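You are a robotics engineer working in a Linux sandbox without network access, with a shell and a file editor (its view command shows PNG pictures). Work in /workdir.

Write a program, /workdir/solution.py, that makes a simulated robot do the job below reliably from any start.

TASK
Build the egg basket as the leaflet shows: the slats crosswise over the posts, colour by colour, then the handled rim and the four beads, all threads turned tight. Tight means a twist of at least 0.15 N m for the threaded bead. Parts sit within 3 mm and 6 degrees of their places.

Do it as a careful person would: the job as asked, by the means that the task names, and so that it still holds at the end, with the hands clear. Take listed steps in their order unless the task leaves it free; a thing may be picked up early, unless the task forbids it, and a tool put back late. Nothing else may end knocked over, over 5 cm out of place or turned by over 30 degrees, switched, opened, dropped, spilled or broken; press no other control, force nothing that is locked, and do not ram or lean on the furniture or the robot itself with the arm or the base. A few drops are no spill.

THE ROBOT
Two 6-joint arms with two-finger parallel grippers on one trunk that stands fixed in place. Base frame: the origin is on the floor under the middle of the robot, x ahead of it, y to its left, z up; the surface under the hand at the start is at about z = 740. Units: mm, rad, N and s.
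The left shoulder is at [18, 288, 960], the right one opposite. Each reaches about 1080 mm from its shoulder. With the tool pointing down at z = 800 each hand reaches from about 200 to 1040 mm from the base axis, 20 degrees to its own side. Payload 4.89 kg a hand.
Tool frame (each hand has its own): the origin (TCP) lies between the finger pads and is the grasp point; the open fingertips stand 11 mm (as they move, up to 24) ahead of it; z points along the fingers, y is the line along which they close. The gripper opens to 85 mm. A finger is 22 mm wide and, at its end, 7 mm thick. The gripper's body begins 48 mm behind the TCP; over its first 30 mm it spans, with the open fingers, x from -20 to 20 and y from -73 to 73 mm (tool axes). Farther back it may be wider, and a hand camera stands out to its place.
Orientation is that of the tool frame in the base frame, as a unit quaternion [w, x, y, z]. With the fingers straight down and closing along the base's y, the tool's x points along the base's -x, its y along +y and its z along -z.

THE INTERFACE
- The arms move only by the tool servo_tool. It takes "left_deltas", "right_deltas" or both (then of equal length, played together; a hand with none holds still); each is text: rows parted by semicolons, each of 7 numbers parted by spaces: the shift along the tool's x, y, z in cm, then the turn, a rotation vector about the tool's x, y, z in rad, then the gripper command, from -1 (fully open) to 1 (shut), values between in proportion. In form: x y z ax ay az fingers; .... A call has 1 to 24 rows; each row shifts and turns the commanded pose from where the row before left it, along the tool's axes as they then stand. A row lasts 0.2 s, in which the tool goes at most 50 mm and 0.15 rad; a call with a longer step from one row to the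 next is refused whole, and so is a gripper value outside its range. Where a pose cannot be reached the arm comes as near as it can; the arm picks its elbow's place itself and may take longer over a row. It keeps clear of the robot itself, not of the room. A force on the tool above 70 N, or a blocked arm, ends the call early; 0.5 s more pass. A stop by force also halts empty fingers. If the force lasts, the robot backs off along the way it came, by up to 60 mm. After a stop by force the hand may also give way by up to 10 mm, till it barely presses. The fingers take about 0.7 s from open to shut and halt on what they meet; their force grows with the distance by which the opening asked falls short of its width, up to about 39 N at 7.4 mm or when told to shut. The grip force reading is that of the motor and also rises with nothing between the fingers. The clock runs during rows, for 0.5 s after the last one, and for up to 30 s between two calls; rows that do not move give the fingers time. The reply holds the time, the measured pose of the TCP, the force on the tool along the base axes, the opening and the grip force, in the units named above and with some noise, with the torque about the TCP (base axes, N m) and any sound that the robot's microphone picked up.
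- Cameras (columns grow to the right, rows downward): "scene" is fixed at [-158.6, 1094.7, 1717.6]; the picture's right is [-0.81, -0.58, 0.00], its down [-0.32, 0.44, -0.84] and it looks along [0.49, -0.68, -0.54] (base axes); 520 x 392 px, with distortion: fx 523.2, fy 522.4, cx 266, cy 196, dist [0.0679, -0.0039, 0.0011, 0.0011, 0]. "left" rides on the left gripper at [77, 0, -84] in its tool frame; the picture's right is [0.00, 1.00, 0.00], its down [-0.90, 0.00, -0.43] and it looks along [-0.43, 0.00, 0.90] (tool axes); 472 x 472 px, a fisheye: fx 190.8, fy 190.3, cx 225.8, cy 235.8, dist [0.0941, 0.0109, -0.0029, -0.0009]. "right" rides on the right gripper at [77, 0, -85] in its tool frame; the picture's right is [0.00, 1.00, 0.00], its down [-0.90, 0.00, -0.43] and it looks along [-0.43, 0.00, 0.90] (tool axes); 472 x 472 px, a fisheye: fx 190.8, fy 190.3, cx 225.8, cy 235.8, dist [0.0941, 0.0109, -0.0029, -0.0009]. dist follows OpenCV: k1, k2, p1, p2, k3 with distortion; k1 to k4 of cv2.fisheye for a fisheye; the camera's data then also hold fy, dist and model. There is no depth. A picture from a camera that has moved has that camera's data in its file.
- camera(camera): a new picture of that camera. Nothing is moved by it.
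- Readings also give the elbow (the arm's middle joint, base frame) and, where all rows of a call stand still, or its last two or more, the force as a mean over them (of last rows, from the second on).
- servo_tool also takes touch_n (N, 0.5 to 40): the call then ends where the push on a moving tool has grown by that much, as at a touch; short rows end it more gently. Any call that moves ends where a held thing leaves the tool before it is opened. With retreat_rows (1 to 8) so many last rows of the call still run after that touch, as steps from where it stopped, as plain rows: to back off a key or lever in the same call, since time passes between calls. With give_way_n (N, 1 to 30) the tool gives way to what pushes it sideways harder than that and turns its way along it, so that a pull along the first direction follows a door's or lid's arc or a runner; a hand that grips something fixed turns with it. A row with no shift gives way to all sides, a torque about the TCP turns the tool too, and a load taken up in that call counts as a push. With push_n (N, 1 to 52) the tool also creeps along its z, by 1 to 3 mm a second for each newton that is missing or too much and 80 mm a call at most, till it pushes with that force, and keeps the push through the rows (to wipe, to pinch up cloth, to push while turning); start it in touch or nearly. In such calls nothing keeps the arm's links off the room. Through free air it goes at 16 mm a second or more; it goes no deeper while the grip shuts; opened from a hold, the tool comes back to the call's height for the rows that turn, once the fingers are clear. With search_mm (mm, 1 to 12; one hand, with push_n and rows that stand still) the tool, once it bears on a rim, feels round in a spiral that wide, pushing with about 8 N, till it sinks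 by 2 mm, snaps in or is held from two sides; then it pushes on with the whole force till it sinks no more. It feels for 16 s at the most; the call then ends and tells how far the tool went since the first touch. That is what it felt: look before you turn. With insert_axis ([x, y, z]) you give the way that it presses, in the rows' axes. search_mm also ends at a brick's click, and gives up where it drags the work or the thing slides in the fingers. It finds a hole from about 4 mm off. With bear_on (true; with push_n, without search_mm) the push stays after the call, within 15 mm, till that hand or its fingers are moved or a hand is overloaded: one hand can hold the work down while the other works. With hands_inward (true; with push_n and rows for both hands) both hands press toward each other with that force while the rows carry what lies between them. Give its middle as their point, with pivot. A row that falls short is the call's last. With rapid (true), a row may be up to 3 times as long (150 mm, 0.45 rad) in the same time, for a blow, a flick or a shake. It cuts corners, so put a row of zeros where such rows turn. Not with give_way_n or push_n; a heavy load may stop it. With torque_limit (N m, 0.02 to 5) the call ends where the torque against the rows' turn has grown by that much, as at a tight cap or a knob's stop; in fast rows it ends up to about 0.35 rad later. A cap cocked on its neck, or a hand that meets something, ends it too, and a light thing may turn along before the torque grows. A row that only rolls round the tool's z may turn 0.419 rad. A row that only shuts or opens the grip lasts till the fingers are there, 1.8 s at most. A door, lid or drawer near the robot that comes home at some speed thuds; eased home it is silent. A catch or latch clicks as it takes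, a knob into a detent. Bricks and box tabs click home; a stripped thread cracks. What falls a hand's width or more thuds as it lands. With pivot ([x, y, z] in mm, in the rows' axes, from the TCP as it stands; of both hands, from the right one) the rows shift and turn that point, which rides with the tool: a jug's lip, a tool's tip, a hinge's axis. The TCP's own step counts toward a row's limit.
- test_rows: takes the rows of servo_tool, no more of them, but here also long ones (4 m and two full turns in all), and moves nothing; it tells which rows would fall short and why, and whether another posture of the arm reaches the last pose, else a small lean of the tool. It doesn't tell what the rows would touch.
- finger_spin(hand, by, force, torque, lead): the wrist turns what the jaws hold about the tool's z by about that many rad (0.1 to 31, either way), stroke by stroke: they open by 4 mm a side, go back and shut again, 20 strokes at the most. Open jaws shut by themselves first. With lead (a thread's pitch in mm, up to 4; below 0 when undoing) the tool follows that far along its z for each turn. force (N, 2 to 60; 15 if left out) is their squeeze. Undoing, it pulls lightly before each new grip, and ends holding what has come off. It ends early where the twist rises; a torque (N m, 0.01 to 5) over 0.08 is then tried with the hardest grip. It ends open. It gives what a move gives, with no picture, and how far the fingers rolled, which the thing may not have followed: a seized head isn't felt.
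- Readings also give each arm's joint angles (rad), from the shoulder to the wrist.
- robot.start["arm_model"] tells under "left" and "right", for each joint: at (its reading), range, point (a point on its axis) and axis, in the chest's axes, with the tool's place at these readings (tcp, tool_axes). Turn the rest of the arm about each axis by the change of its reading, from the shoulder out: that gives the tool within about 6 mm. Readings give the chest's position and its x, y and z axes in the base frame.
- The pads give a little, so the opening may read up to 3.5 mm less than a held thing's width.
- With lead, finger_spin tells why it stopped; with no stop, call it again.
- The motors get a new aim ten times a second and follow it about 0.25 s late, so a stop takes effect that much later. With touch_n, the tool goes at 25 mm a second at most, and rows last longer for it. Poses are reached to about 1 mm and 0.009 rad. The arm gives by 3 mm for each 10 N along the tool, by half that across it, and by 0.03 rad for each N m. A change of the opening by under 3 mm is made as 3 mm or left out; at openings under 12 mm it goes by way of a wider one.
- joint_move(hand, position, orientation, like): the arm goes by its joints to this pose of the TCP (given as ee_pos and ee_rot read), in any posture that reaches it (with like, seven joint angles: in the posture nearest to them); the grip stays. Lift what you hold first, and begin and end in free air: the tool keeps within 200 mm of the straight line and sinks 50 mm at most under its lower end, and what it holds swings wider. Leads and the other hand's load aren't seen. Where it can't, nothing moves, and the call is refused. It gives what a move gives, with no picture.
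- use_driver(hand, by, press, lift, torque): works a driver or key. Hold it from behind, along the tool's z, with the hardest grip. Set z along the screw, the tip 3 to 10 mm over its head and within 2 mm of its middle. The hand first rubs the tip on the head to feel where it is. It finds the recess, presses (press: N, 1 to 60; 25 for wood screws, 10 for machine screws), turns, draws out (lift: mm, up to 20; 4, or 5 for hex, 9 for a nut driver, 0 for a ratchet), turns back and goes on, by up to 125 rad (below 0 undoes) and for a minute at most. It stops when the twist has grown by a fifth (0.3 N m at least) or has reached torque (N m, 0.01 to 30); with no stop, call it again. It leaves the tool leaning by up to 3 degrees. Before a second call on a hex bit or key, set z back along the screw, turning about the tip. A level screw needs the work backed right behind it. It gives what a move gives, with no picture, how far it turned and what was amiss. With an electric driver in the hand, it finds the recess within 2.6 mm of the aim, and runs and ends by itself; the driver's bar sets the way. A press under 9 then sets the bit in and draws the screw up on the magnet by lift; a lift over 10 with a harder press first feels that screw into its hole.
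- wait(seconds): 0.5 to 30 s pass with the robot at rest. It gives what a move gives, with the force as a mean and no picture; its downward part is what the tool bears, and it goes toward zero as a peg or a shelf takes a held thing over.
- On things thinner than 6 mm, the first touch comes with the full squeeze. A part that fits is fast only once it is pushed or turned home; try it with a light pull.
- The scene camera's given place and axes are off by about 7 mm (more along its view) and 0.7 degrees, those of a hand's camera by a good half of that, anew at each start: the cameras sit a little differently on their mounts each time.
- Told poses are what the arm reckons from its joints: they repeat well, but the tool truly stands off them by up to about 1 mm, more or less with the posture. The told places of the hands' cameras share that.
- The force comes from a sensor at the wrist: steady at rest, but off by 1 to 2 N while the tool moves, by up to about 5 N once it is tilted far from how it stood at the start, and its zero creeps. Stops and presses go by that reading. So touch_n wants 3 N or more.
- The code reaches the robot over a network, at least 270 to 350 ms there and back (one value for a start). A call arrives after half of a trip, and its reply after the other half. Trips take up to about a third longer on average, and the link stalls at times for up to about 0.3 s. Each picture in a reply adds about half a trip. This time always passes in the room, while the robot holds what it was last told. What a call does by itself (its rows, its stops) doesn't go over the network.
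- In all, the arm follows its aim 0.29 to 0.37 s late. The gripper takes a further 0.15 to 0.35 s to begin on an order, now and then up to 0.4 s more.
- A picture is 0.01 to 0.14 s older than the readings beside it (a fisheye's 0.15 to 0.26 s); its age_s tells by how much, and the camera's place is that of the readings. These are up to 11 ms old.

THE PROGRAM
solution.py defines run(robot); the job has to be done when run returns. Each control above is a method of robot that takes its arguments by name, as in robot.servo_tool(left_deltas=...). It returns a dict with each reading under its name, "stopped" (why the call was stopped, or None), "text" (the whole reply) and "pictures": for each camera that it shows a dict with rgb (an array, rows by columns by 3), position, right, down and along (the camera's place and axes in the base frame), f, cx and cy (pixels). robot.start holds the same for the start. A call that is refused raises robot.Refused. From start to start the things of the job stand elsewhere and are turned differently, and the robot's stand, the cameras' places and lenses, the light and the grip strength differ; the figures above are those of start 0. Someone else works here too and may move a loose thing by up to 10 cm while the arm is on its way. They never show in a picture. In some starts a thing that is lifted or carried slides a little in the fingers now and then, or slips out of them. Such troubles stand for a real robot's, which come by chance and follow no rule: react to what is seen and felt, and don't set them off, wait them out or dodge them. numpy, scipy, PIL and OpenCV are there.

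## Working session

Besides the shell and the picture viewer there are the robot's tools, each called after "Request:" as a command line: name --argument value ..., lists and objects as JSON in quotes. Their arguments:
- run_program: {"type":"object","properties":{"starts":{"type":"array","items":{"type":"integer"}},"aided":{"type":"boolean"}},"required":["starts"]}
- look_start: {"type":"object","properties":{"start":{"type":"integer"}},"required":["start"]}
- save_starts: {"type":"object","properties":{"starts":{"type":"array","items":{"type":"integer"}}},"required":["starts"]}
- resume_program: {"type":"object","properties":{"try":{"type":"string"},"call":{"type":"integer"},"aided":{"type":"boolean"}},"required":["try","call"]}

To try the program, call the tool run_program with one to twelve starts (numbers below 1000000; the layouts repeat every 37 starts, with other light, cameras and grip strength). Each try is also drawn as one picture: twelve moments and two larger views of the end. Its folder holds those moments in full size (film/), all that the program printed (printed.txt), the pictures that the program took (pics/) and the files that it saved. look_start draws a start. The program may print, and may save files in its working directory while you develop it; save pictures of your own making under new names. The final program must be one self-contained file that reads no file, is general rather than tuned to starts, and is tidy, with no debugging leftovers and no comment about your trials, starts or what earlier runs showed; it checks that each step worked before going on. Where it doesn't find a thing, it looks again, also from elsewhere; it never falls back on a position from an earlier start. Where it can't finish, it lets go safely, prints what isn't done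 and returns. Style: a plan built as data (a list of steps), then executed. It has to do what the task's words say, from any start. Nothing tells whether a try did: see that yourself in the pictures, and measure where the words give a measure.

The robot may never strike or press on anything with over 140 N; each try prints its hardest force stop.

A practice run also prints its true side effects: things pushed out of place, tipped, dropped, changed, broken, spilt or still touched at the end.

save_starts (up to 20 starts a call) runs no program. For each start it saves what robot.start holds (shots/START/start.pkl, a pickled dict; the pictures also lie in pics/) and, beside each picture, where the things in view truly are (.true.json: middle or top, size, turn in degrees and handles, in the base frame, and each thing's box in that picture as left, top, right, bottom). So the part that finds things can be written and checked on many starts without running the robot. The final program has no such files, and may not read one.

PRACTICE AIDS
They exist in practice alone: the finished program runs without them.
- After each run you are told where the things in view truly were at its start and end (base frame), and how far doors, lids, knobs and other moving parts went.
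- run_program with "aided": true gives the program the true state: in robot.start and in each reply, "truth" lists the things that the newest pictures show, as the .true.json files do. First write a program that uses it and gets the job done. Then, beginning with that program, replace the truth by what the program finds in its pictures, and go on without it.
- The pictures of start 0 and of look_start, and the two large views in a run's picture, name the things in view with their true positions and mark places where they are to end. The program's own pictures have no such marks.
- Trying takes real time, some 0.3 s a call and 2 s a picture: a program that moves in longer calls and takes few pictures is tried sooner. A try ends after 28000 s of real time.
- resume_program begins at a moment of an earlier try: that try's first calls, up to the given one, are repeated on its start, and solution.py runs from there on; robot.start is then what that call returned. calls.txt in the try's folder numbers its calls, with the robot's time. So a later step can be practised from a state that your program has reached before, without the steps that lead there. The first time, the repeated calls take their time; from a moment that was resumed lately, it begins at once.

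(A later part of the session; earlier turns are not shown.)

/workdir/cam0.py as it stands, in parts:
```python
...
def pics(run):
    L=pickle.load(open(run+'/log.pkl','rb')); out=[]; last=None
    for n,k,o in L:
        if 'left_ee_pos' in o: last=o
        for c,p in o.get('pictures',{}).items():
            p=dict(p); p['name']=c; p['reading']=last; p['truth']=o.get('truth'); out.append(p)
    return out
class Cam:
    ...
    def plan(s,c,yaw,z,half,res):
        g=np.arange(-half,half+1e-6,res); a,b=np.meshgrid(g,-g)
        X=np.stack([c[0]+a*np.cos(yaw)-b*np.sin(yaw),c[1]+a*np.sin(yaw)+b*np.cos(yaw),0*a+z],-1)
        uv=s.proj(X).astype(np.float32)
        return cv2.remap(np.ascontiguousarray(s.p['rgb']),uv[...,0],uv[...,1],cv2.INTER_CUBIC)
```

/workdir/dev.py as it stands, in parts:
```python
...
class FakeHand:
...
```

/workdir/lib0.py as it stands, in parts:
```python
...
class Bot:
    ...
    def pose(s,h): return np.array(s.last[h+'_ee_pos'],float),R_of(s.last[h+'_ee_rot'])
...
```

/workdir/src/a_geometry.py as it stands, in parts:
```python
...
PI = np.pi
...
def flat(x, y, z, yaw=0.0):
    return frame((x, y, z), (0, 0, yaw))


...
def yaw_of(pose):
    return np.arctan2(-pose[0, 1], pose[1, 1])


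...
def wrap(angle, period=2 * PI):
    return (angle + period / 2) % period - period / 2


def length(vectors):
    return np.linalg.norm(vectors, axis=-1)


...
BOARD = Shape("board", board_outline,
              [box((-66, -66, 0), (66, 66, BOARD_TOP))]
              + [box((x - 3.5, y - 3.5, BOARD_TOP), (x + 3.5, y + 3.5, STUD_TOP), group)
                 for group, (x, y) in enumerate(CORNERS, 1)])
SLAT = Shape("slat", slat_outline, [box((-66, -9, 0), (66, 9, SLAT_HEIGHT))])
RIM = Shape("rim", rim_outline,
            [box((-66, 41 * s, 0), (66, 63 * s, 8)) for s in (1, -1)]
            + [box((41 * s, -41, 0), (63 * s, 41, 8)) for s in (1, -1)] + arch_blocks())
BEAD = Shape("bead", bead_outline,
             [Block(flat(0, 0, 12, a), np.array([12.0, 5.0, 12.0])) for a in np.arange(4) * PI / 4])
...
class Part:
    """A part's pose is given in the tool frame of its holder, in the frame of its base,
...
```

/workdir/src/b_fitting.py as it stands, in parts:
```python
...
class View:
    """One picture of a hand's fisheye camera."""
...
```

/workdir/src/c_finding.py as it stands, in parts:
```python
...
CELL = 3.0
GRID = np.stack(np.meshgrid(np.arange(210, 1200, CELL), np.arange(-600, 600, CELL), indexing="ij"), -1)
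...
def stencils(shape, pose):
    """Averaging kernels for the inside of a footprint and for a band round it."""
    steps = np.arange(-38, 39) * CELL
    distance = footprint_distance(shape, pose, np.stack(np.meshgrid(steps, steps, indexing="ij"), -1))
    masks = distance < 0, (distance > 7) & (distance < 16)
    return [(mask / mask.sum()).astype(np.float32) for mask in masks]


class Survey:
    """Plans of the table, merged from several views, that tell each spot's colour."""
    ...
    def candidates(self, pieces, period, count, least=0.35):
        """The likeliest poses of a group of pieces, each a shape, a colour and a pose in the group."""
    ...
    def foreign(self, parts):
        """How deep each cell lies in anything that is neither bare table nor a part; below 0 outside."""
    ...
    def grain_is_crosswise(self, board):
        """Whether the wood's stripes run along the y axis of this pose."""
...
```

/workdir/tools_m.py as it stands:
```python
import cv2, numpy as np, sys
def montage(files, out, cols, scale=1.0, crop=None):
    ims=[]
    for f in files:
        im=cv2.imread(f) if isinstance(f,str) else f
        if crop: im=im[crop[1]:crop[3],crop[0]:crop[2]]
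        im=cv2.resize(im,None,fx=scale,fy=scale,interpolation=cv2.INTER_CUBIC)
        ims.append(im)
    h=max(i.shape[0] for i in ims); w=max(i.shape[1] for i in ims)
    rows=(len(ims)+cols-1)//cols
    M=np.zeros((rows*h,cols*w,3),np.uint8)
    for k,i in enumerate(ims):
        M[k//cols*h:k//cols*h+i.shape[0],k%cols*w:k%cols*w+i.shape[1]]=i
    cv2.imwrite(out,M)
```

Request:
run_program --starts '[0,1,2,3,4,5,6,7,8,9,10,11]' --aided true

```text
start 0: the program ran to its end; ended at 31 s after 16 calls; force stops 0; side effects: none; picture: runs/011_start0/film.png
truly, at the start (base frame, mm): basket floor board middle [625.0, -1.0, 771.0], turned 25.0 degrees; basket slat middle [624.0, 125.0, 746.0], turned -175.0 degrees; basket slat middle [603.0, -286.0, 746.0], turned 74.0 degrees; basket slat middle [597.0, -130.0, 746.0], turned -9.0 degrees; basket slat middle [694.0, 292.0, 746.0], turned -24.0 degrees; basket slat middle [670.0, 189.0, 746.0], turned -15.0 degrees; basket slat middle [713.0, -194.0, 746.0], turned 6.0 degrees; handled basket rim middle [864.0, 213.0, 789.0], turned -89.0 degrees; threaded bead middle [807.0, -12.0, 752.0], turned 145.0 degrees; threaded bead middle [882.0, -43.0, 752.0], turned -159.0 degrees; threaded bead middle [871.0, -180.0, 752.0], turned -101.0 degrees; threaded bead middle [765.0, -97.0, 752.0], turned 109.0 degrees
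truly, at the end (base frame, mm): basket floor board middle [625.0, -1.0, 771.0], turned 25.0 degrees; basket slat middle [624.0, 125.0, 746.0], turned -175.0 degrees; basket slat middle [603.0, -286.0, 746.0], turned 74.0 degrees; basket slat middle [597.0, -130.0, 746.0], turned -9.0 degrees; basket slat middle [694.0, 292.0, 746.0], turned -24.0 degrees; basket slat middle [670.0, 189.0, 746.0], turned -15.0 degrees; basket slat middle [713.0, -194.0, 746.0], turned 6.0 degrees; handled basket rim middle [864.0, 213.0, 789.0], turned -89.0 degrees; threaded bead middle [807.0, -12.0, 752.0], turned 145.0 degrees; threaded bead middle [882.0, -43.0, 752.0], turned -159.0 degrees; threaded bead middle [871.0, -180.0, 752.0], turned -101.0 degrees; threaded bead middle [765.0, -97.0, 752.0], turned 109.0 degrees; pincushion middle [713.0, 640.0, 758.0], turned 90.0 degrees
left True (0.40 -0.20 -0.30 | 0.00 0.00 0.00) 286.0780205089658
left True (0.81 0.10 -0.39 | 0.00 -0.09 0.00) 250.0420602639091
left True (0.71 0.50 0.10 | 0.00 -0.09 0.00) 190.6322846727047
right True (0.40 0.70 -0.10 | -0.00 -0.11 -0.11) 286.0295384214746
right True (0.09 0.00 -0.27 | -0.05 0.13 -0.22) 249.97965800227973
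right True (0.19 0.00 -0.53 | -0.05 0.13 -0.22) 190.6448135209282

start 1: the program ran to its end; ended at 31 s after 16 calls; force stops 0; side effects: none; picture: runs/011_start1/film.png
truly, at the start (base frame, mm): basket floor board middle [692.0, -56.0, 771.0], turned -102.0 degrees; basket slat middle [596.0, 55.0, 746.0], turned 178.0 degrees; basket slat middle [642.0, -382.0, 746.0], turned -166.0 degrees; basket slat middle [711.0, -179.0, 746.0], turned 8.0 degrees; basket slat middle [562.0, 175.0, 746.0], turned 57.0 degrees; basket slat middle [776.0, 65.0, 746.0], turned 5.0 degrees; basket slat middle [686.0, -276.0, 746.0], turned 31.0 degrees; handled basket rim middle [870.0, 205.0, 789.0], turned -91.0 degrees; threaded bead middle [821.0, -112.0, 752.0], turned -132.0 degrees; threaded bead middle [840.0, -196.0, 752.0], turned 120.0 degrees; threaded bead middle [804.0, -366.0, 752.0], turned -38.0 degrees; threaded bead middle [872.0, -266.0, 752.0], turned 14.0 degrees
truly, at the end (base frame, mm): basket floor board middle [692.0, -56.0, 771.0], turned -102.0 degrees; basket slat middle [596.0, 55.0, 746.0], turned 178.0 degrees; basket slat middle [642.0, -382.0, 746.0], turned -166.0 degrees; basket slat middle [711.0, -179.0, 746.0], turned 8.0 degrees; basket slat middle [562.0, 175.0, 746.0], turned 57.0 degrees; basket slat middle [776.0, 65.0, 746.0], turned 5.0 degrees; basket slat middle [686.0, -276.0, 746.0], turned 31.0 degrees; handled basket rim middle [870.0, 205.0, 789.0], turned -91.0 degrees; threaded bead middle [821.0, -112.0, 752.0], turned -132.0 degrees; threaded bead middle [840.0, -196.0, 752.0], turned 120.0 degrees; threaded bead middle [804.0, -366.0, 752.0], turned -38.0 degrees; threaded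 bead middle [872.0, -266.0, 752.0], turned 14.0 degrees; pincushion middle [713.0, 590.0, 758.0], turned 90.0 degrees
left True (-0.20 -0.80 0.50 | 0.00 0.00 0.00) 285.93691411963596
left True (0.40 -0.10 -0.08 | -0.09 0.13 0.14) 249.91779423287937
left True (0.09 -0.20 0.18 | -0.09 0.13 0.14) 190.47444691962198
right True (0.40 0.20 0.00 | 0.00 0.00 0.00) 286.0973670575679
right True (0.09 -0.70 -0.04 | 0.11 0.02 -0.03) 250.064263659816
right True (0.31 -0.10 -0.04 | 0.11 0.02 -0.03) 190.76979847846667

start 2: the program ran to its end; ended at 32 s after 16 calls; force stops 0; side effects: none; picture: runs/011_start2/film.png
truly, at the start (base frame, mm): basket floor board middle [888.0, 37.0, 771.0], turned -173.0 degrees; basket slat middle [609.0, 75.0, 746.0], turned 80.0 degrees; basket slat middle [697.0, -319.0, 746.0], turned -127.0 degrees; basket slat middle [714.0, -105.0, 746.0], turned 154.0 degrees; basket slat middle [690.0, 310.0, 746.0], turned 145.0 degrees; basket slat middle [712.0, 161.0, 746.0], turned -19.0 degrees; basket slat middle [779.0, -219.0, 746.0], turned -6.0 degrees; handled basket rim middle [906.0, 264.0, 789.0], turned -86.0 degrees; threaded bead middle [818.0, -80.0, 752.0], turned 160.0 degrees; threaded bead middle [899.0, -118.0, 752.0], turned -107.0 degrees; threaded bead middle [935.0, -232.0, 752.0], turned 150.0 degrees; threaded bead middle [951.0, -77.0, 752.0], turned -66.0 degrees
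truly, at the end (base frame, mm): basket floor board middle [888.0, 37.0, 771.0], turned -173.0 degrees; basket slat middle [609.0, 75.0, 746.0], turned 80.0 degrees; basket slat middle [697.0, -319.0, 746.0], turned -127.0 degrees; basket slat middle [714.0, -105.0, 746.0], turned 154.0 degrees; basket slat middle [690.0, 310.0, 746.0], turned 145.0 degrees; basket slat middle [712.0, 161.0, 746.0], turned -19.0 degrees; basket slat middle [779.0, -219.0, 746.0], turned -6.0 degrees; handled basket rim middle [906.0, 264.0, 789.0], turned -86.0 degrees; threaded bead middle [818.0, -80.0, 752.0], turned 160.0 degrees; threaded bead middle [899.0, -118.0, 752.0], turned -107.0 degrees; threaded bead middle [935.0, -232.0, 752.0], turned 150.0 degrees; threaded bead middle [951.0, -77.0, 752.0], turned -66.0 degrees; pincushion middle [763.0, 640.0, 758.0], turned 90.0 degrees
left True (0.30 0.20 -0.30 | 0.00 0.00 0.00) 286.02147665726227
left True (0.41 0.40 -0.75 | -0.09 0.13 0.14) 249.99582255938856
left True (0.50 0.50 -0.57 | -0.09 0.13 0.14) 190.539757179327
right True (0.00 0.30 -0.20 | 0.00 0.00 0.00) 286.09162226897956
right True (0.37 -0.10 -0.62 | -0.22 0.13 0.05) 249.99033430790655
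right True (0.32 0.00 -0.49 | -0.09 0.13 0.14) 190.68434355443333

start 3: the program ran to its end; ended at 31 s after 16 calls; force stops 0; side effects: none; picture: runs/011_start3/film.png
truly, at the start (base frame, mm): basket floor board middle [767.0, -82.0, 771.0], turned -93.0 degrees; basket slat middle [634.0, -53.0, 746.0], turned -121.0 degrees; basket slat middle [770.0, -404.0, 746.0], turned -14.0 degrees; basket slat middle [652.0, -199.0, 746.0], turned -17.0 degrees; basket slat middle [650.0, 156.0, 746.0], turned 17.0 degrees; basket slat middle [783.0, 29.0, 746.0], turned 1.0 degrees; basket slat middle [750.0, -265.0, 746.0], turned -11.0 degrees; handled basket rim middle [957.0, 88.0, 789.0], turned -89.0 degrees; threaded bead middle [908.0, -91.0, 752.0], turned 61.0 degrees; threaded bead middle [882.0, -202.0, 752.0], turned -43.0 degrees; threaded bead middle [889.0, -396.0, 752.0], turned -103.0 degrees; threaded bead middle [873.0, -327.0, 752.0], turned -105.0 degrees
truly, at the end (base frame, mm): basket floor board middle [767.0, -82.0, 771.0], turned -93.0 degrees; basket slat middle [634.0, -53.0, 746.0], turned -121.0 degrees; basket slat middle [770.0, -404.0, 746.0], turned -14.0 degrees; basket slat middle [652.0, -199.0, 746.0], turned -17.0 degrees; basket slat middle [650.0, 156.0, 746.0], turned 17.0 degrees; basket slat middle [783.0, 29.0, 746.0], turned 1.0 degrees; basket slat middle [750.0, -265.0, 746.0], turned -11.0 degrees; handled basket rim middle [957.0, 88.0, 789.0], turned -89.0 degrees; threaded bead middle [908.0, -91.0, 752.0], turned 61.0 degrees; threaded bead middle [882.0, -202.0, 752.0], turned -43.0 degrees; threaded bead middle [889.0, -396.0, 752.0], turned -103.0 degrees; threaded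 bead middle [873.0, -327.0, 752.0], turned -105.0 degrees; pincushion middle [763.0, 540.0, 758.0], turned 90.0 degrees
left True (0.40 -0.40 0.50 | -0.00 0.00 -0.11) 285.95720882836156
left True (0.58 -0.50 -0.17 | -0.11 0.13 0.03) 249.91151559344962
left True (0.54 -0.60 -0.26 | -0.11 0.13 0.03) 190.55115433685785
right True (0.10 -0.10 0.20 | -0.00 0.00 -0.11) 285.89185621114757
right True (0.19 -0.40 -0.53 | 0.09 0.02 -0.14) 249.85592157226824
right True (0.22 -0.20 0.00 | 0.09 0.02 -0.14) 190.49538149801606

start 4: the program ran to its end; ended at 32 s after 16 calls; force stops 0; side effects: none; picture: runs/011_start4/film.png
truly, at the start (base frame, mm): basket floor board middle [703.0, 0.0, 771.0], turned 41.0 degrees; basket slat middle [832.0, 161.0, 746.0], turned -6.0 degrees; basket slat middle [817.0, -234.0, 746.0], turned -179.0 degrees; basket slat middle [762.0, -137.0, 746.0], turned -2.0 degrees; basket slat middle [759.0, 382.0, 746.0], turned 136.0 degrees; basket slat middle [708.0, 231.0, 746.0], turned -164.0 degrees; basket slat middle [754.0, -190.0, 746.0], turned -4.0 degrees; handled basket rim middle [1003.0, 281.0, 789.0], turned 6.0 degrees; threaded bead middle [856.0, 24.0, 752.0], turned 143.0 degrees; threaded bead middle [894.0, -35.0, 752.0], turned -24.0 degrees; threaded bead middle [958.0, -191.0, 752.0], turned -158.0 degrees; threaded bead middle [966.0, -105.0, 752.0], turned 109.0 degrees
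truly, at the end (base frame, mm): basket floor board middle [703.0, 0.0, 771.0], turned 41.0 degrees; basket slat middle [832.0, 161.0, 746.0], turned -6.0 degrees; basket slat middle [817.0, -234.0, 746.0], turned -179.0 degrees; basket slat middle [762.0, -137.0, 746.0], turned -2.0 degrees; basket slat middle [759.0, 382.0, 746.0], turned 136.0 degrees; basket slat middle [708.0, 231.0, 746.0], turned -164.0 degrees; basket slat middle [754.0, -190.0, 746.0], turned -4.0 degrees; handled basket rim middle [1003.0, 281.0, 789.0], turned 6.0 degrees; threaded bead middle [856.0, 24.0, 752.0], turned 143.0 degrees; threaded bead middle [894.0, -35.0, 752.0], turned -24.0 degrees; threaded bead middle [958.0, -191.0, 752.0], turned -158.0 degrees; threaded bead middle [966.0, -105.0, 752.0], turned 109.0 degrees; pincushion middle [813.0, 640.0, 758.0], turned 90.0 degrees
left True (-0.60 0.00 0.50 | 0.00 0.11 0.00) 285.79775557334847
left True (-0.17 -0.10 -0.36 | 0.11 0.02 -0.03) 249.75211010018518
left True (0.08 -0.20 0.40 | 0.11 0.02 -0.03) 190.4538116522608
right True (-0.10 0.60 0.20 | -0.11 0.11 0.00) 285.74937264028733
right True (0.01 -0.20 -0.45 | -0.22 0.02 0.05) 249.72179624974058
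right True (0.01 0.10 -0.67 | -0.09 0.02 0.14) 190.34890129611597

start 5: the program ran to its end; ended at 33 s after 16 calls; force stops 0; side effects: none; picture: runs/011_start5/film.png
truly, at the start (base frame, mm): basket floor board middle [884.0, 60.0, 771.0], turned 180.0 degrees; basket slat middle [685.0, 90.0, 746.0], turned 155.0 degrees; basket slat middle [727.0, -311.0, 746.0], turned 9.0 degrees; basket slat middle [656.0, -122.0, 746.0], turned -24.0 degrees; basket slat middle [654.0, 289.0, 746.0], turned 11.0 degrees; basket slat middle [783.0, 235.0, 746.0], turned -3.0 degrees; basket slat middle [767.0, -224.0, 746.0], turned 6.0 degrees; handled basket rim middle [959.0, 236.0, 789.0], turned 76.0 degrees; threaded bead middle [907.0, -73.0, 752.0], turned 12.0 degrees; threaded bead middle [836.0, -96.0, 752.0], turned 99.0 degrees; threaded bead middle [757.0, -136.0, 752.0], turned -8.0 degrees; threaded bead middle [907.0, -176.0, 752.0], turned -157.0 degrees
truly, at the end (base frame, mm): basket floor board middle [884.0, 60.0, 771.0], turned 180.0 degrees; basket slat middle [685.0, 90.0, 746.0], turned 155.0 degrees; basket slat middle [727.0, -311.0, 746.0], turned 9.0 degrees; basket slat middle [656.0, -122.0, 746.0], turned -24.0 degrees; basket slat middle [654.0, 289.0, 746.0], turned 11.0 degrees; basket slat middle [783.0, 235.0, 746.0], turned -3.0 degrees; basket slat middle [767.0, -224.0, 746.0], turned 6.0 degrees; handled basket rim middle [959.0, 236.0, 789.0], turned 76.0 degrees; threaded bead middle [907.0, -73.0, 752.0], turned 12.0 degrees; threaded bead middle [836.0, -96.0, 752.0], turned 99.0 degrees; threaded bead middle [757.0, -136.0, 752.0], turned -8.0 degrees; threaded bead middle [907.0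, -176.0, 752.0], turned -157.0 degrees; pincushion middle [763.0, 640.0, 758.0], turned 90.0 degrees
left True (0.30 -0.40 0.00 | -0.00 0.00 -0.11) 285.6767646661709
left True (-0.54 -0.10 0.04 | 0.00 0.02 0.00) 249.62660163446412
left True (0.73 -0.20 -0.80 | -0.03 0.02 -0.11) 190.29956660552386
right True (0.40 0.00 0.30 | 0.00 0.00 0.00) 285.6185304826852
right True (0.13 0.00 0.27 | -0.03 0.02 -0.11) 249.5685315670246
right True (0.54 -0.10 -0.04 | -0.03 0.02 -0.11) 190.24188691937582

start 6: the program ran to its end; ended at 31 s after 16 calls; force stops 0; side effects: none; picture: runs/011_start6/film.png
truly, at the start (base frame, mm): basket floor board middle [611.0, 10.0, 771.0], turned -88.0 degrees; basket slat middle [711.0, 111.0, 746.0], turned -3.0 degrees; basket slat middle [687.0, -348.0, 746.0], turned -173.0 degrees; basket slat middle [573.0, -116.0, 746.0], turned -156.0 degrees; basket slat middle [655.0, 258.0, 746.0], turned 10.0 degrees; basket slat middle [534.0, 166.0, 746.0], turned -20.0 degrees; basket slat middle [618.0, -220.0, 746.0], turned 18.0 degrees; handled basket rim middle [813.0, 245.0, 789.0], turned -94.0 degrees; threaded bead middle [754.0, -98.0, 752.0], turned -78.0 degrees; threaded bead middle [819.0, -166.0, 752.0], turned -86.0 degrees; threaded bead middle [821.0, -297.0, 752.0], turned 159.0 degrees; threaded bead middle [865.0, -59.0, 752.0], turned 6.0 degrees; basket leaflet middle [992.0, -60.0, 873.0], turned -90.0 degrees
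truly, at the end (base frame, mm): basket floor board middle [611.0, 10.0, 771.0], turned -88.0 degrees; basket slat middle [711.0, 111.0, 746.0], turned -3.0 degrees; basket slat middle [687.0, -348.0, 746.0], turned -173.0 degrees; basket slat middle [573.0, -116.0, 746.0], turned -156.0 degrees; basket slat middle [655.0, 258.0, 746.0], turned 10.0 degrees; basket slat middle [534.0, 166.0, 746.0], turned -20.0 degrees; basket slat middle [618.0, -220.0, 746.0], turned 18.0 degrees; handled basket rim middle [813.0, 245.0, 789.0], turned -94.0 degrees; threaded bead middle [754.0, -98.0, 752.0], turned -78.0 degrees; threaded bead middle [819.0, -166.0, 752.0], turned -86.0 degrees; threaded bead middle [821.0, -297.0, 752.0], turned 159.0 degrees; threaded bead middle [865.0, -59.0, 752.0], turned 6.0 degrees; pincushion middle [663.0, 640.0, 758.0], turned 90.0 degrees
left True (0.30 -0.30 -0.60 | 0.00 -0.00 0.11) 285.93623829655564
left True (-0.13 -0.10 -0.27 | 0.14 0.02 0.09) 249.91920636255315
left True (0.55 -0.30 -0.71 | 0.14 0.02 0.09) 190.50803707239447
right True (0.40 0.10 -0.20 | 0.00 0.00 0.00) 285.89189313527834
right True (0.40 0.00 0.14 | 0.09 -0.09 -0.14) 249.8349028721309
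right True (0.80 0.10 0.28 | 0.09 -0.09 -0.14) 190.49963294156782

start 7: the program ran to its end; ended at 32 s after 16 calls; force stops 0; side effects: none; picture: runs/011_start7/film.png
truly, at the start (base frame, mm): basket floor board middle [840.0, 23.0, 771.0], turned 72.0 degrees; basket slat middle [597.0, 96.0, 746.0], turned -110.0 degrees; basket slat middle [705.0, -320.0, 746.0], turned 179.0 degrees; basket slat middle [720.0, -118.0, 746.0], turned 155.0 degrees; basket slat middle [597.0, 309.0, 746.0], turned -5.0 degrees; basket slat middle [750.0, 229.0, 746.0], turned -22.0 degrees; basket slat middle [655.0, -208.0, 746.0], turned -12.0 degrees; handled basket rim middle [935.0, 247.0, 789.0], turned -99.0 degrees; threaded bead middle [830.0, -117.0, 752.0], turned 176.0 degrees; threaded bead middle [919.0, -162.0, 752.0], turned 179.0 degrees; threaded bead middle [803.0, -284.0, 752.0], turned -165.0 degrees; threaded bead middle [866.0, -193.0, 752.0], turned -102.0 degrees
truly, at the end (base frame, mm): basket floor board middle [840.0, 23.0, 771.0], turned 72.0 degrees; basket slat middle [597.0, 96.0, 746.0], turned -110.0 degrees; basket slat middle [705.0, -320.0, 746.0], turned 179.0 degrees; basket slat middle [720.0, -118.0, 746.0], turned 155.0 degrees; basket slat middle [597.0, 309.0, 746.0], turned -5.0 degrees; basket slat middle [750.0, 229.0, 746.0], turned -22.0 degrees; basket slat middle [655.0, -208.0, 746.0], turned -12.0 degrees; handled basket rim middle [935.0, 247.0, 789.0], turned -99.0 degrees; threaded bead middle [830.0, -117.0, 752.0], turned 176.0 degrees; threaded bead middle [919.0, -162.0, 752.0], turned 179.0 degrees; threaded bead middle [803.0, -284.0, 752.0], turned -165.0 degrees; threaded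 bead middle [866.0, -193.0, 752.0], turned -102.0 degrees; pincushion middle [763.0, 640.0, 758.0], turned 90.0 degrees
left True (0.00 -0.30 -0.20 | 0.00 0.00 0.00) 285.978400133125
left True (-0.49 0.00 -0.10 | 0.25 0.02 0.06) 249.9426521116451
left True (-0.58 -0.20 -0.28 | 0.22 0.02 -0.05) 190.52917704554875
right True (0.00 0.10 0.70 | 0.00 0.00 0.00) 286.0692934308132
right True (-0.31 0.10 -0.18 | -0.11 -0.09 0.03) 250.01045544080125
right True (0.76 0.10 -0.26 | -0.11 -0.09 0.03) 190.67059900211848

start 8: the program ran to its end; ended at 32 s after 16 calls; force stops 0; side effects: none; picture: runs/011_start8/film.png
truly, at the start (base frame, mm): basket floor board middle [715.0, 21.0, 771.0], turned -79.0 degrees; basket slat middle [754.0, 140.0, 746.0], turned 12.0 degrees; basket slat middle [761.0, -222.0, 746.0], turned 177.0 degrees; basket slat middle [717.0, -97.0, 746.0], turned 3.0 degrees; basket slat middle [688.0, 285.0, 746.0], turned -1.0 degrees; basket slat middle [736.0, 222.0, 746.0], turned -4.0 degrees; basket slat middle [806.0, -147.0, 746.0], turned 10.0 degrees; handled basket rim middle [913.0, 223.0, 789.0], turned -78.0 degrees; threaded bead middle [923.0, -45.0, 752.0], turned -63.0 degrees; threaded bead middle [895.0, -221.0, 752.0], turned 75.0 degrees; threaded bead middle [807.0, -318.0, 752.0], turned 132.0 degrees; threaded bead middle [891.0, -91.0, 752.0], turned 90.0 degrees
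truly, at the end (base frame, mm): basket floor board middle [715.0, 21.0, 771.0], turned -79.0 degrees; basket slat middle [754.0, 140.0, 746.0], turned 12.0 degrees; basket slat middle [761.0, -222.0, 746.0], turned 177.0 degrees; basket slat middle [717.0, -97.0, 746.0], turned 3.0 degrees; basket slat middle [688.0, 285.0, 746.0], turned -1.0 degrees; basket slat middle [736.0, 222.0, 746.0], turned -4.0 degrees; basket slat middle [806.0, -147.0, 746.0], turned 10.0 degrees; handled basket rim middle [913.0, 223.0, 789.0], turned -78.0 degrees; threaded bead middle [923.0, -45.0, 752.0], turned -63.0 degrees; threaded bead middle [895.0, -221.0, 752.0], turned 75.0 degrees; threaded bead middle [807.0, -318.0, 752.0], turned 132.0 degrees; threaded bead middle [891.0, -91.0, 752.0], turned 90.0 degrees; pincushion middle [763.0, 640.0, 758.0], turned 90.0 degrees
left True (0.80 -0.60 0.30 | 0.00 0.00 0.00) 285.7402374782324
left True (-0.09 -0.50 0.04 | 0.03 0.13 0.11) 249.70903182540997
left True (0.54 -0.20 -0.26 | 0.00 0.13 0.00) 190.3732268678724
right True (0.00 -0.30 0.20 | 0.00 0.00 0.00) 285.70747611058937
right True (0.18 -0.30 0.14 | 0.09 0.13 -0.14) 249.65215942067857
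right True (0.58 -0.50 -0.17 | 0.09 0.13 -0.14) 190.31694047436974

start 9: the program ran to its end; ended at 31 s after 16 calls; force stops 0; side effects: none; picture: runs/011_start9/film.png
truly, at the start (base frame, mm): basket floor board middle [652.0, 30.0, 771.0], turned 114.0 degrees; basket slat middle [649.0, 156.0, 746.0], turned -2.0 degrees; basket slat middle [695.0, -323.0, 746.0], turned 42.0 degrees; basket slat middle [714.0, -96.0, 746.0], turned 177.0 degrees; basket slat middle [690.0, 327.0, 746.0], turned 25.0 degrees; basket slat middle [647.0, 227.0, 746.0], turned 18.0 degrees; basket slat middle [504.0, -171.0, 746.0], turned 59.0 degrees; handled basket rim middle [810.0, 204.0, 789.0], turned -89.0 degrees; threaded bead middle [798.0, 0.0, 752.0], turned -109.0 degrees; threaded bead middle [623.0, -166.0, 752.0], turned 173.0 degrees; threaded bead middle [819.0, -308.0, 752.0], turned 66.0 degrees; threaded bead middle [750.0, -181.0, 752.0], turned -152.0 degrees
truly, at the end (base frame, mm): basket floor board middle [652.0, 30.0, 771.0], turned 114.0 degrees; basket slat middle [649.0, 156.0, 746.0], turned -2.0 degrees; basket slat middle [695.0, -323.0, 746.0], turned 42.0 degrees; basket slat middle [714.0, -96.0, 746.0], turned 177.0 degrees; basket slat middle [690.0, 327.0, 746.0], turned 25.0 degrees; basket slat middle [647.0, 227.0, 746.0], turned 18.0 degrees; basket slat middle [504.0, -171.0, 746.0], turned 59.0 degrees; handled basket rim middle [810.0, 204.0, 789.0], turned -89.0 degrees; threaded bead middle [798.0, 0.0, 752.0], turned -109.0 degrees; threaded bead middle [623.0, -166.0, 752.0], turned 173.0 degrees; threaded bead middle [819.0, -308.0, 752.0], turned 66.0 degrees; threaded bead middle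 [750.0, -181.0, 752.0], turned -152.0 degrees; pincushion middle [663.0, 640.0, 758.0], turned 90.0 degrees
left True (-0.10 0.00 0.40 | -0.00 0.00 -0.11) 285.855701071612
left True (-0.31 -0.40 -0.18 | 0.09 0.02 -0.14) 249.80447195985607
left True (0.05 -0.60 -0.13 | 0.09 0.02 -0.14) 190.52225756959933
right True (-0.10 0.20 0.30 | 0.00 0.00 0.00) 285.86257111807447
right True (0.36 -0.30 -0.40 | 0.09 -0.09 -0.14) 249.85922197680645
right True (0.19 -0.50 -0.53 | 0.09 -0.09 -0.14) 190.42804869601787

start 10: the program ran to its end; ended at 33 s after 16 calls; force stops 0; side effects: none; picture: runs/011_start10/film.png
truly, at the start (base frame, mm): basket floor board middle [653.0, 22.0, 771.0], turned -88.0 degrees; basket slat middle [478.0, 94.0, 746.0], turned 110.0 degrees; basket slat middle [605.0, -317.0, 746.0], turned 123.0 degrees; basket slat middle [470.0, -99.0, 746.0], turned 50.0 degrees; basket slat middle [524.0, 289.0, 746.0], turned 149.0 degrees; basket slat middle [641.0, 129.0, 746.0], turned -2.0 degrees; basket slat middle [683.0, -228.0, 746.0], turned 5.0 degrees; handled basket rim middle [806.0, 263.0, 789.0], turned -84.0 degrees; threaded bead middle [758.0, 56.0, 752.0], turned 162.0 degrees; threaded bead middle [672.0, -86.0, 752.0], turned -166.0 degrees; threaded bead middle [681.0, -169.0, 752.0], turned -91.0 degrees; threaded bead middle [749.0, -163.0, 752.0], turned -143.0 degrees
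truly, at the end (base frame, mm): basket floor board middle [653.0, 22.0, 771.0], turned -88.0 degrees; basket slat middle [478.0, 94.0, 746.0], turned 110.0 degrees; basket slat middle [605.0, -317.0, 746.0], turned 123.0 degrees; basket slat middle [470.0, -99.0, 746.0], turned 50.0 degrees; basket slat middle [524.0, 289.0, 746.0], turned 149.0 degrees; basket slat middle [641.0, 129.0, 746.0], turned -2.0 degrees; basket slat middle [683.0, -228.0, 746.0], turned 5.0 degrees; handled basket rim middle [806.0, 263.0, 789.0], turned -84.0 degrees; threaded bead middle [758.0, 56.0, 752.0], turned 162.0 degrees; threaded bead middle [672.0, -86.0, 752.0], turned -166.0 degrees; threaded bead middle [681.0, -169.0, 752.0], turned -91.0 degrees; threaded bead middle [749.0, -163.0, 752.0], turned -143.0 degrees; pincushion middle [663.0, 640.0, 758.0], turned 90.0 degrees
left True (-0.20 -0.80 -0.50 | 0.00 0.00 0.00) 286.08868548268674
left True (-0.08 0.20 -0.63 | 0.11 0.02 -0.03) 250.02583588852428
left True (0.23 0.20 -0.44 | 0.11 0.02 -0.03) 190.69461853614712
right True (0.10 0.30 -0.30 | 0.00 0.00 0.00) 285.9235945951598
right True (-0.08 0.20 -0.63 | 0.11 0.02 -0.03) 249.86884608465243
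right True (0.50 0.50 -0.35 | 0.09 0.02 -0.14) 190.46359197840604

start 11: the program ran to its end; ended at 31 s after 16 calls; force stops 0; side effects: none; picture: runs/011_start11/film.png
truly, at the start (base frame, mm): basket floor board middle [814.0, -381.0, 771.0], turned -9.0 degrees; basket slat middle [691.0, -40.0, 746.0], turned 94.0 degrees; basket slat middle [747.0, -235.0, 746.0], turned -17.0 degrees; basket slat middle [788.0, -113.0, 746.0], turned 0.0 degrees; basket slat middle [678.0, 227.0, 746.0], turned -60.0 degrees; basket slat middle [753.0, 90.0, 746.0], turned -27.0 degrees; basket slat middle [786.0, -164.0, 746.0], turned -2.0 degrees; handled basket rim middle [957.0, 204.0, 789.0], turned -175.0 degrees; threaded bead middle [777.0, -34.0, 752.0], turned -148.0 degrees; threaded bead middle [902.0, -71.0, 752.0], turned 8.0 degrees; threaded bead middle [877.0, -239.0, 752.0], turned 60.0 degrees; threaded bead middle [906.0, 4.0, 752.0], turned -178.0 degrees
truly, at the end (base frame, mm): basket floor board middle [814.0, -381.0, 771.0], turned -9.0 degrees; basket slat middle [691.0, -40.0, 746.0], turned 94.0 degrees; basket slat middle [747.0, -235.0, 746.0], turned -17.0 degrees; basket slat middle [788.0, -113.0, 746.0], turned 0.0 degrees; basket slat middle [678.0, 227.0, 746.0], turned -60.0 degrees; basket slat middle [753.0, 90.0, 746.0], turned -27.0 degrees; basket slat middle [786.0, -164.0, 746.0], turned -2.0 degrees; handled basket rim middle [957.0, 204.0, 789.0], turned -175.0 degrees; threaded bead middle [777.0, -34.0, 752.0], turned -148.0 degrees; threaded bead middle [902.0, -71.0, 752.0], turned 8.0 degrees; threaded bead middle [877.0, -239.0, 752.0], turned 60.0 degrees; threaded bead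 middle [906.0, 4.0, 752.0], turned -178.0 degrees; pincushion middle [813.0, 640.0, 758.0], turned 90.0 degrees
left True (-0.10 -0.80 0.00 | -0.00 0.00 -0.11) 285.7354306357822
left True (0.05 -0.60 -0.58 | 0.00 0.02 0.00) 249.68851155665652
left True (-0.21 -0.70 -0.67 | -0.03 0.02 -0.11) 190.35863317416624
right True (0.10 0.00 0.00 | 0.00 0.11 0.11) 285.6792458775591
right True (0.33 0.00 -0.93 | 0.09 0.02 -0.14) 249.64820263938554
right True (0.41 0.10 -0.53 | 0.11 0.02 -0.03) 190.3166015401123
```

```bash
cd /workdir; ls runs
```

```text
002_start0
003_start0
004_start0
005_start0
006_start0
007_start0
008_start0
009_start0
010_start0
011_start0
011_start1
011_start10
011_start11
011_start2
011_start3
011_start4
011_start5
011_start6
011_start7
011_start8
011_start9
```

```bash
cd /workdir && cat > t6.py <<'EOF'
from dev import *
import sys
from cam0 import pics
def load(n,run='011'):
    st=pickle.load(open(f'shots/{n}/start.pkl','rb')); H={k:FakeHand(k,st) for k in('left','right')}
    P=pics(f'runs/{run}_start{n}'); V=[View(p,H[p['name']]) for p in P]
    tr={}
    for p in P:
        for t in p['truth'] or []: tr[(t['name'],tuple(t['centre']))]=t
    return H,V,list(tr.values())
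NAMES={'board':'basket floor board','slat':'basket slat','rim':'handled basket rim','bead':'threaded bead'}
def err(shape,pose,tr,period):
    t=min([t for t in tr if t['name']==NAMES[shape.name]],key=lambda t:length(t['centre'][:2]-pose[:2,3]))
    return length(t['centre'][:2]-pose[:2,3]),(np.degrees(wrap(yaw_of(pose)-np.radians(t['yaw']),period)) if period else 0)
if __name__=='__main__':
  ims=[]
  for n in range(12):
    H,V,tr=load(n); t0=time.time()
    S=Survey(V,740.); out=[]; parts=[]
    for shape,colour,period,count in((BOARD,'wood',PI/2,1),(SLAT,'green',PI,2),(SLAT,'yellow',PI,2),(SLAT,'pink',PI,2),(RIM,'white',PI/2,1),(BEAD,'blue',0,4)):
        C=S.candidates([(shape,colour,np.eye(4))],period,count+2,.25)
        def sc(p):
            i,b=stencils(shape,flat(0,0,0,yaw_of(p))); c=tuple(np.round((p[:2,3]-GRID[0,0])/CELL).astype(int))
            return cv2.filter2D(S.plan()[colour],-1,i-b)[c]*(.5+.5*cv2.filter2D(S.plan()['table'],-1,b)[c])
        out.append(colour[:2]+':'+' '.join('%.2f(%.0f)'%(sc(p),err(shape,p,tr,period)[0]) for p in C))
        parts+=[Part(shape,colour,p) for p in C[:count]]
        if shape is BOARD:
            p=C[0]@flat(0,0,0,PI/2*S.grain_is_crosswise(C[0])); out.append('grain %.0f'%err(shape,p,tr,PI)[1])
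    print(n,' '.join(out),'%.1fs'%(time.time()-t0))
    pl=S.plan(); im=np.zeros((*GRID.shape[:2],3))
    for c,bgr in dict(green=(0,200,0),yellow=(0,220,220),pink=(200,100,255),blue=(255,0,0),wood=(0,60,120),white=(255,255,255),table=(110,110,110)).items(): im+=pl[c][...,None]*bgr
    f=S.foreign(parts); im[(f>0)&(f<5)]=(0,0,255)
    ims.append(np.clip(im,0,255).astype(np.uint8)[::-1,::-1])
  montage(ims,'tmp/m.png',4,.9)
EOF
python3 t6.py
```

```text
0 wo:0.94(3) 0.39(811) 0.36(791) grain 0 gr:0.93(6) 0.90(5) 0.33(78) 0.32(73) ye:0.91(4) 0.89(4) 0.33(60) 0.32(76) pi:0.94(6) 0.93(3) 0.33(82) 0.32(77) wh:0.69(4) 0.69(4) 0.69(4) bl:0.84(8) 0.82(8) 0.80(8) 0.79(6) 0.37(494) 0.37(539) 3.5s
1 wo:0.95(5) 0.44(656) 0.43(713) grain 2 gr:0.96(3) 0.91(5) 0.35(81) 0.32(83) ye:0.96(7) 0.91(6) 0.35(72) 0.34(81) pi:0.94(5) 0.93(5) 0.33(72) 0.33(68) wh:0.72(3) 0.72(3) 0.72(3) bl:0.92(4) 0.91(5) 0.89(4) 0.86(2) 0.43(503) 0.42(495) 3.5s
2 wo:0.83(6) 0.37(617) 0.26(312) grain -2 gr:0.82(10) 0.62(6) 0.30(85) 0.28(61) ye:0.90(2) 0.89(6) 0.33(82) 0.33(71) pi:0.92(9) 0.90(1) 0.33(78) 0.33(70) wh:0.64(3) 0.64(3) 0.64(3) bl:0.81(2) 0.80(3) 0.78(6) 0.76(6) 0.39(601) 0.37(493) 3.7s
3 wo:0.93(1) 0.38(580) grain -2 gr:0.95(2) 0.93(1) 0.34(75) 0.34(78) ye:0.96(2) 0.89(3) 0.34(76) 0.32(53) pi:0.96(3) 0.95(1) 0.36(56) 0.33(79) wh:0.78(4) 0.78(4) 0.78(4) bl:0.90(4) 0.90(6) 0.90(6) 0.87(5) 0.38(553) 0.33(271) 3.6s
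4 wo:0.88(3) 0.47(464) 0.40(575) grain -1 gr:0.87(6) 0.78(4) 0.32(73) 0.32(74) ye:0.90(6) 0.81(2) 0.32(82) 0.31(71) pi:0.94(7) 0.80(1) 0.33(79) 0.33(77) wh:0.68(7) 0.68(7) 0.68(7) bl:0.79(4) 0.77(2) 0.75(5) 0.73(0) 0.33(673) 0.32(632) 3.7s
5 wo:0.86(2) 0.40(603) grain 0 gr:0.91(1) 0.83(1) 0.34(78) 0.31(75) ye:0.94(2) 0.85(5) 0.37(544) 0.33(76) pi:0.92(1) 0.78(5) 0.34(77) 0.31(79) wh:0.66(4) 0.66(4) 0.66(4) bl:0.97(2) 0.93(1) 0.88(2) 0.87(2) 0.50(441) 0.38(454) 3.8s
6 wo:0.96(4) grain -2 gr:0.91(6) 0.91(4) 0.33(79) 0.32(75) ye:0.93(4) 0.92(5) 0.33(80) 0.32(81) pi:0.96(6) 0.93(6) 0.33(72) 0.33(82) wh:0.74(4) 0.74(4) 0.74(4) bl:0.89(7) 0.86(9) 0.84(6) 0.84(4) 0.32(230) 0.27(191) 3.6s
7 wo:0.89(5) 0.37(577) 0.27(360) grain -2 gr:0.94(3) 0.90(4) 0.34(79) 0.33(75) ye:0.94(6) 0.91(6) 0.64(579) 0.58(533) pi:0.94(7) 0.91(4) 0.36(71) 0.32(82) wh:0.73(4) 0.73(4) 0.73(4) bl:0.93(6) 0.90(5) 0.89(4) 0.85(6) 0.39(511) 0.36(493) 3.6s
8 wo:0.95(8) 0.39(477) 0.32(81) grain -1 gr:0.94(8) 0.89(4) 0.33(70) 0.33(81) ye:0.96(5) 0.91(6) 0.35(65) 0.33(84) pi:0.94(5) 0.94(5) 0.34(66) 0.32(69) wh:0.71(1) 0.71(1) 0.71(1) bl:0.92(4) 0.88(3) 0.86(4) 0.84(2) 0.37(491) 0.34(566) 3.8s
9 wo:0.93(4) grain 1 gr:0.89(1) 0.88(4) 0.33(76) 0.31(76) ye:0.91(3) 0.90(3) 0.35(75) 0.32(78) pi:0.98(3) 0.87(2) 0.36(74) 0.34(79) wh:0.68(4) 0.68(4) 0.68(4) bl:0.98(5) 0.96(6) 0.93(4) 0.91(4) 3.6s
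10 wo:0.95(5) grain -2 gr:0.93(8) 0.90(4) 0.32(74) 0.32(74) ye:0.97(2) 0.97(6) 0.38(78) 0.35(76) pi:0.96(2) 0.93(5) 0.33(83) 0.33(80) wh:0.76(3) 0.76(3) 0.76(3) bl:0.97(3) 0.96(4) 0.95(5) 0.92(2) 0.27(280) 3.5s
11 wo:0.91(4) 0.48(817) 0.42(427) grain -1 gr:0.96(4) 0.96(3) 0.35(74) 0.34(74) ye:0.98(3) 0.94(6) 0.36(76) 0.34(82) pi:0.97(4) 0.96(6) 0.36(72) 0.35(78) wh:0.76(4) 0.76(4) 0.76(4) bl:0.94(7) 0.91(8) 0.90(6) 0.90(7) 0.34(436) 0.34(582) 3.8s
```

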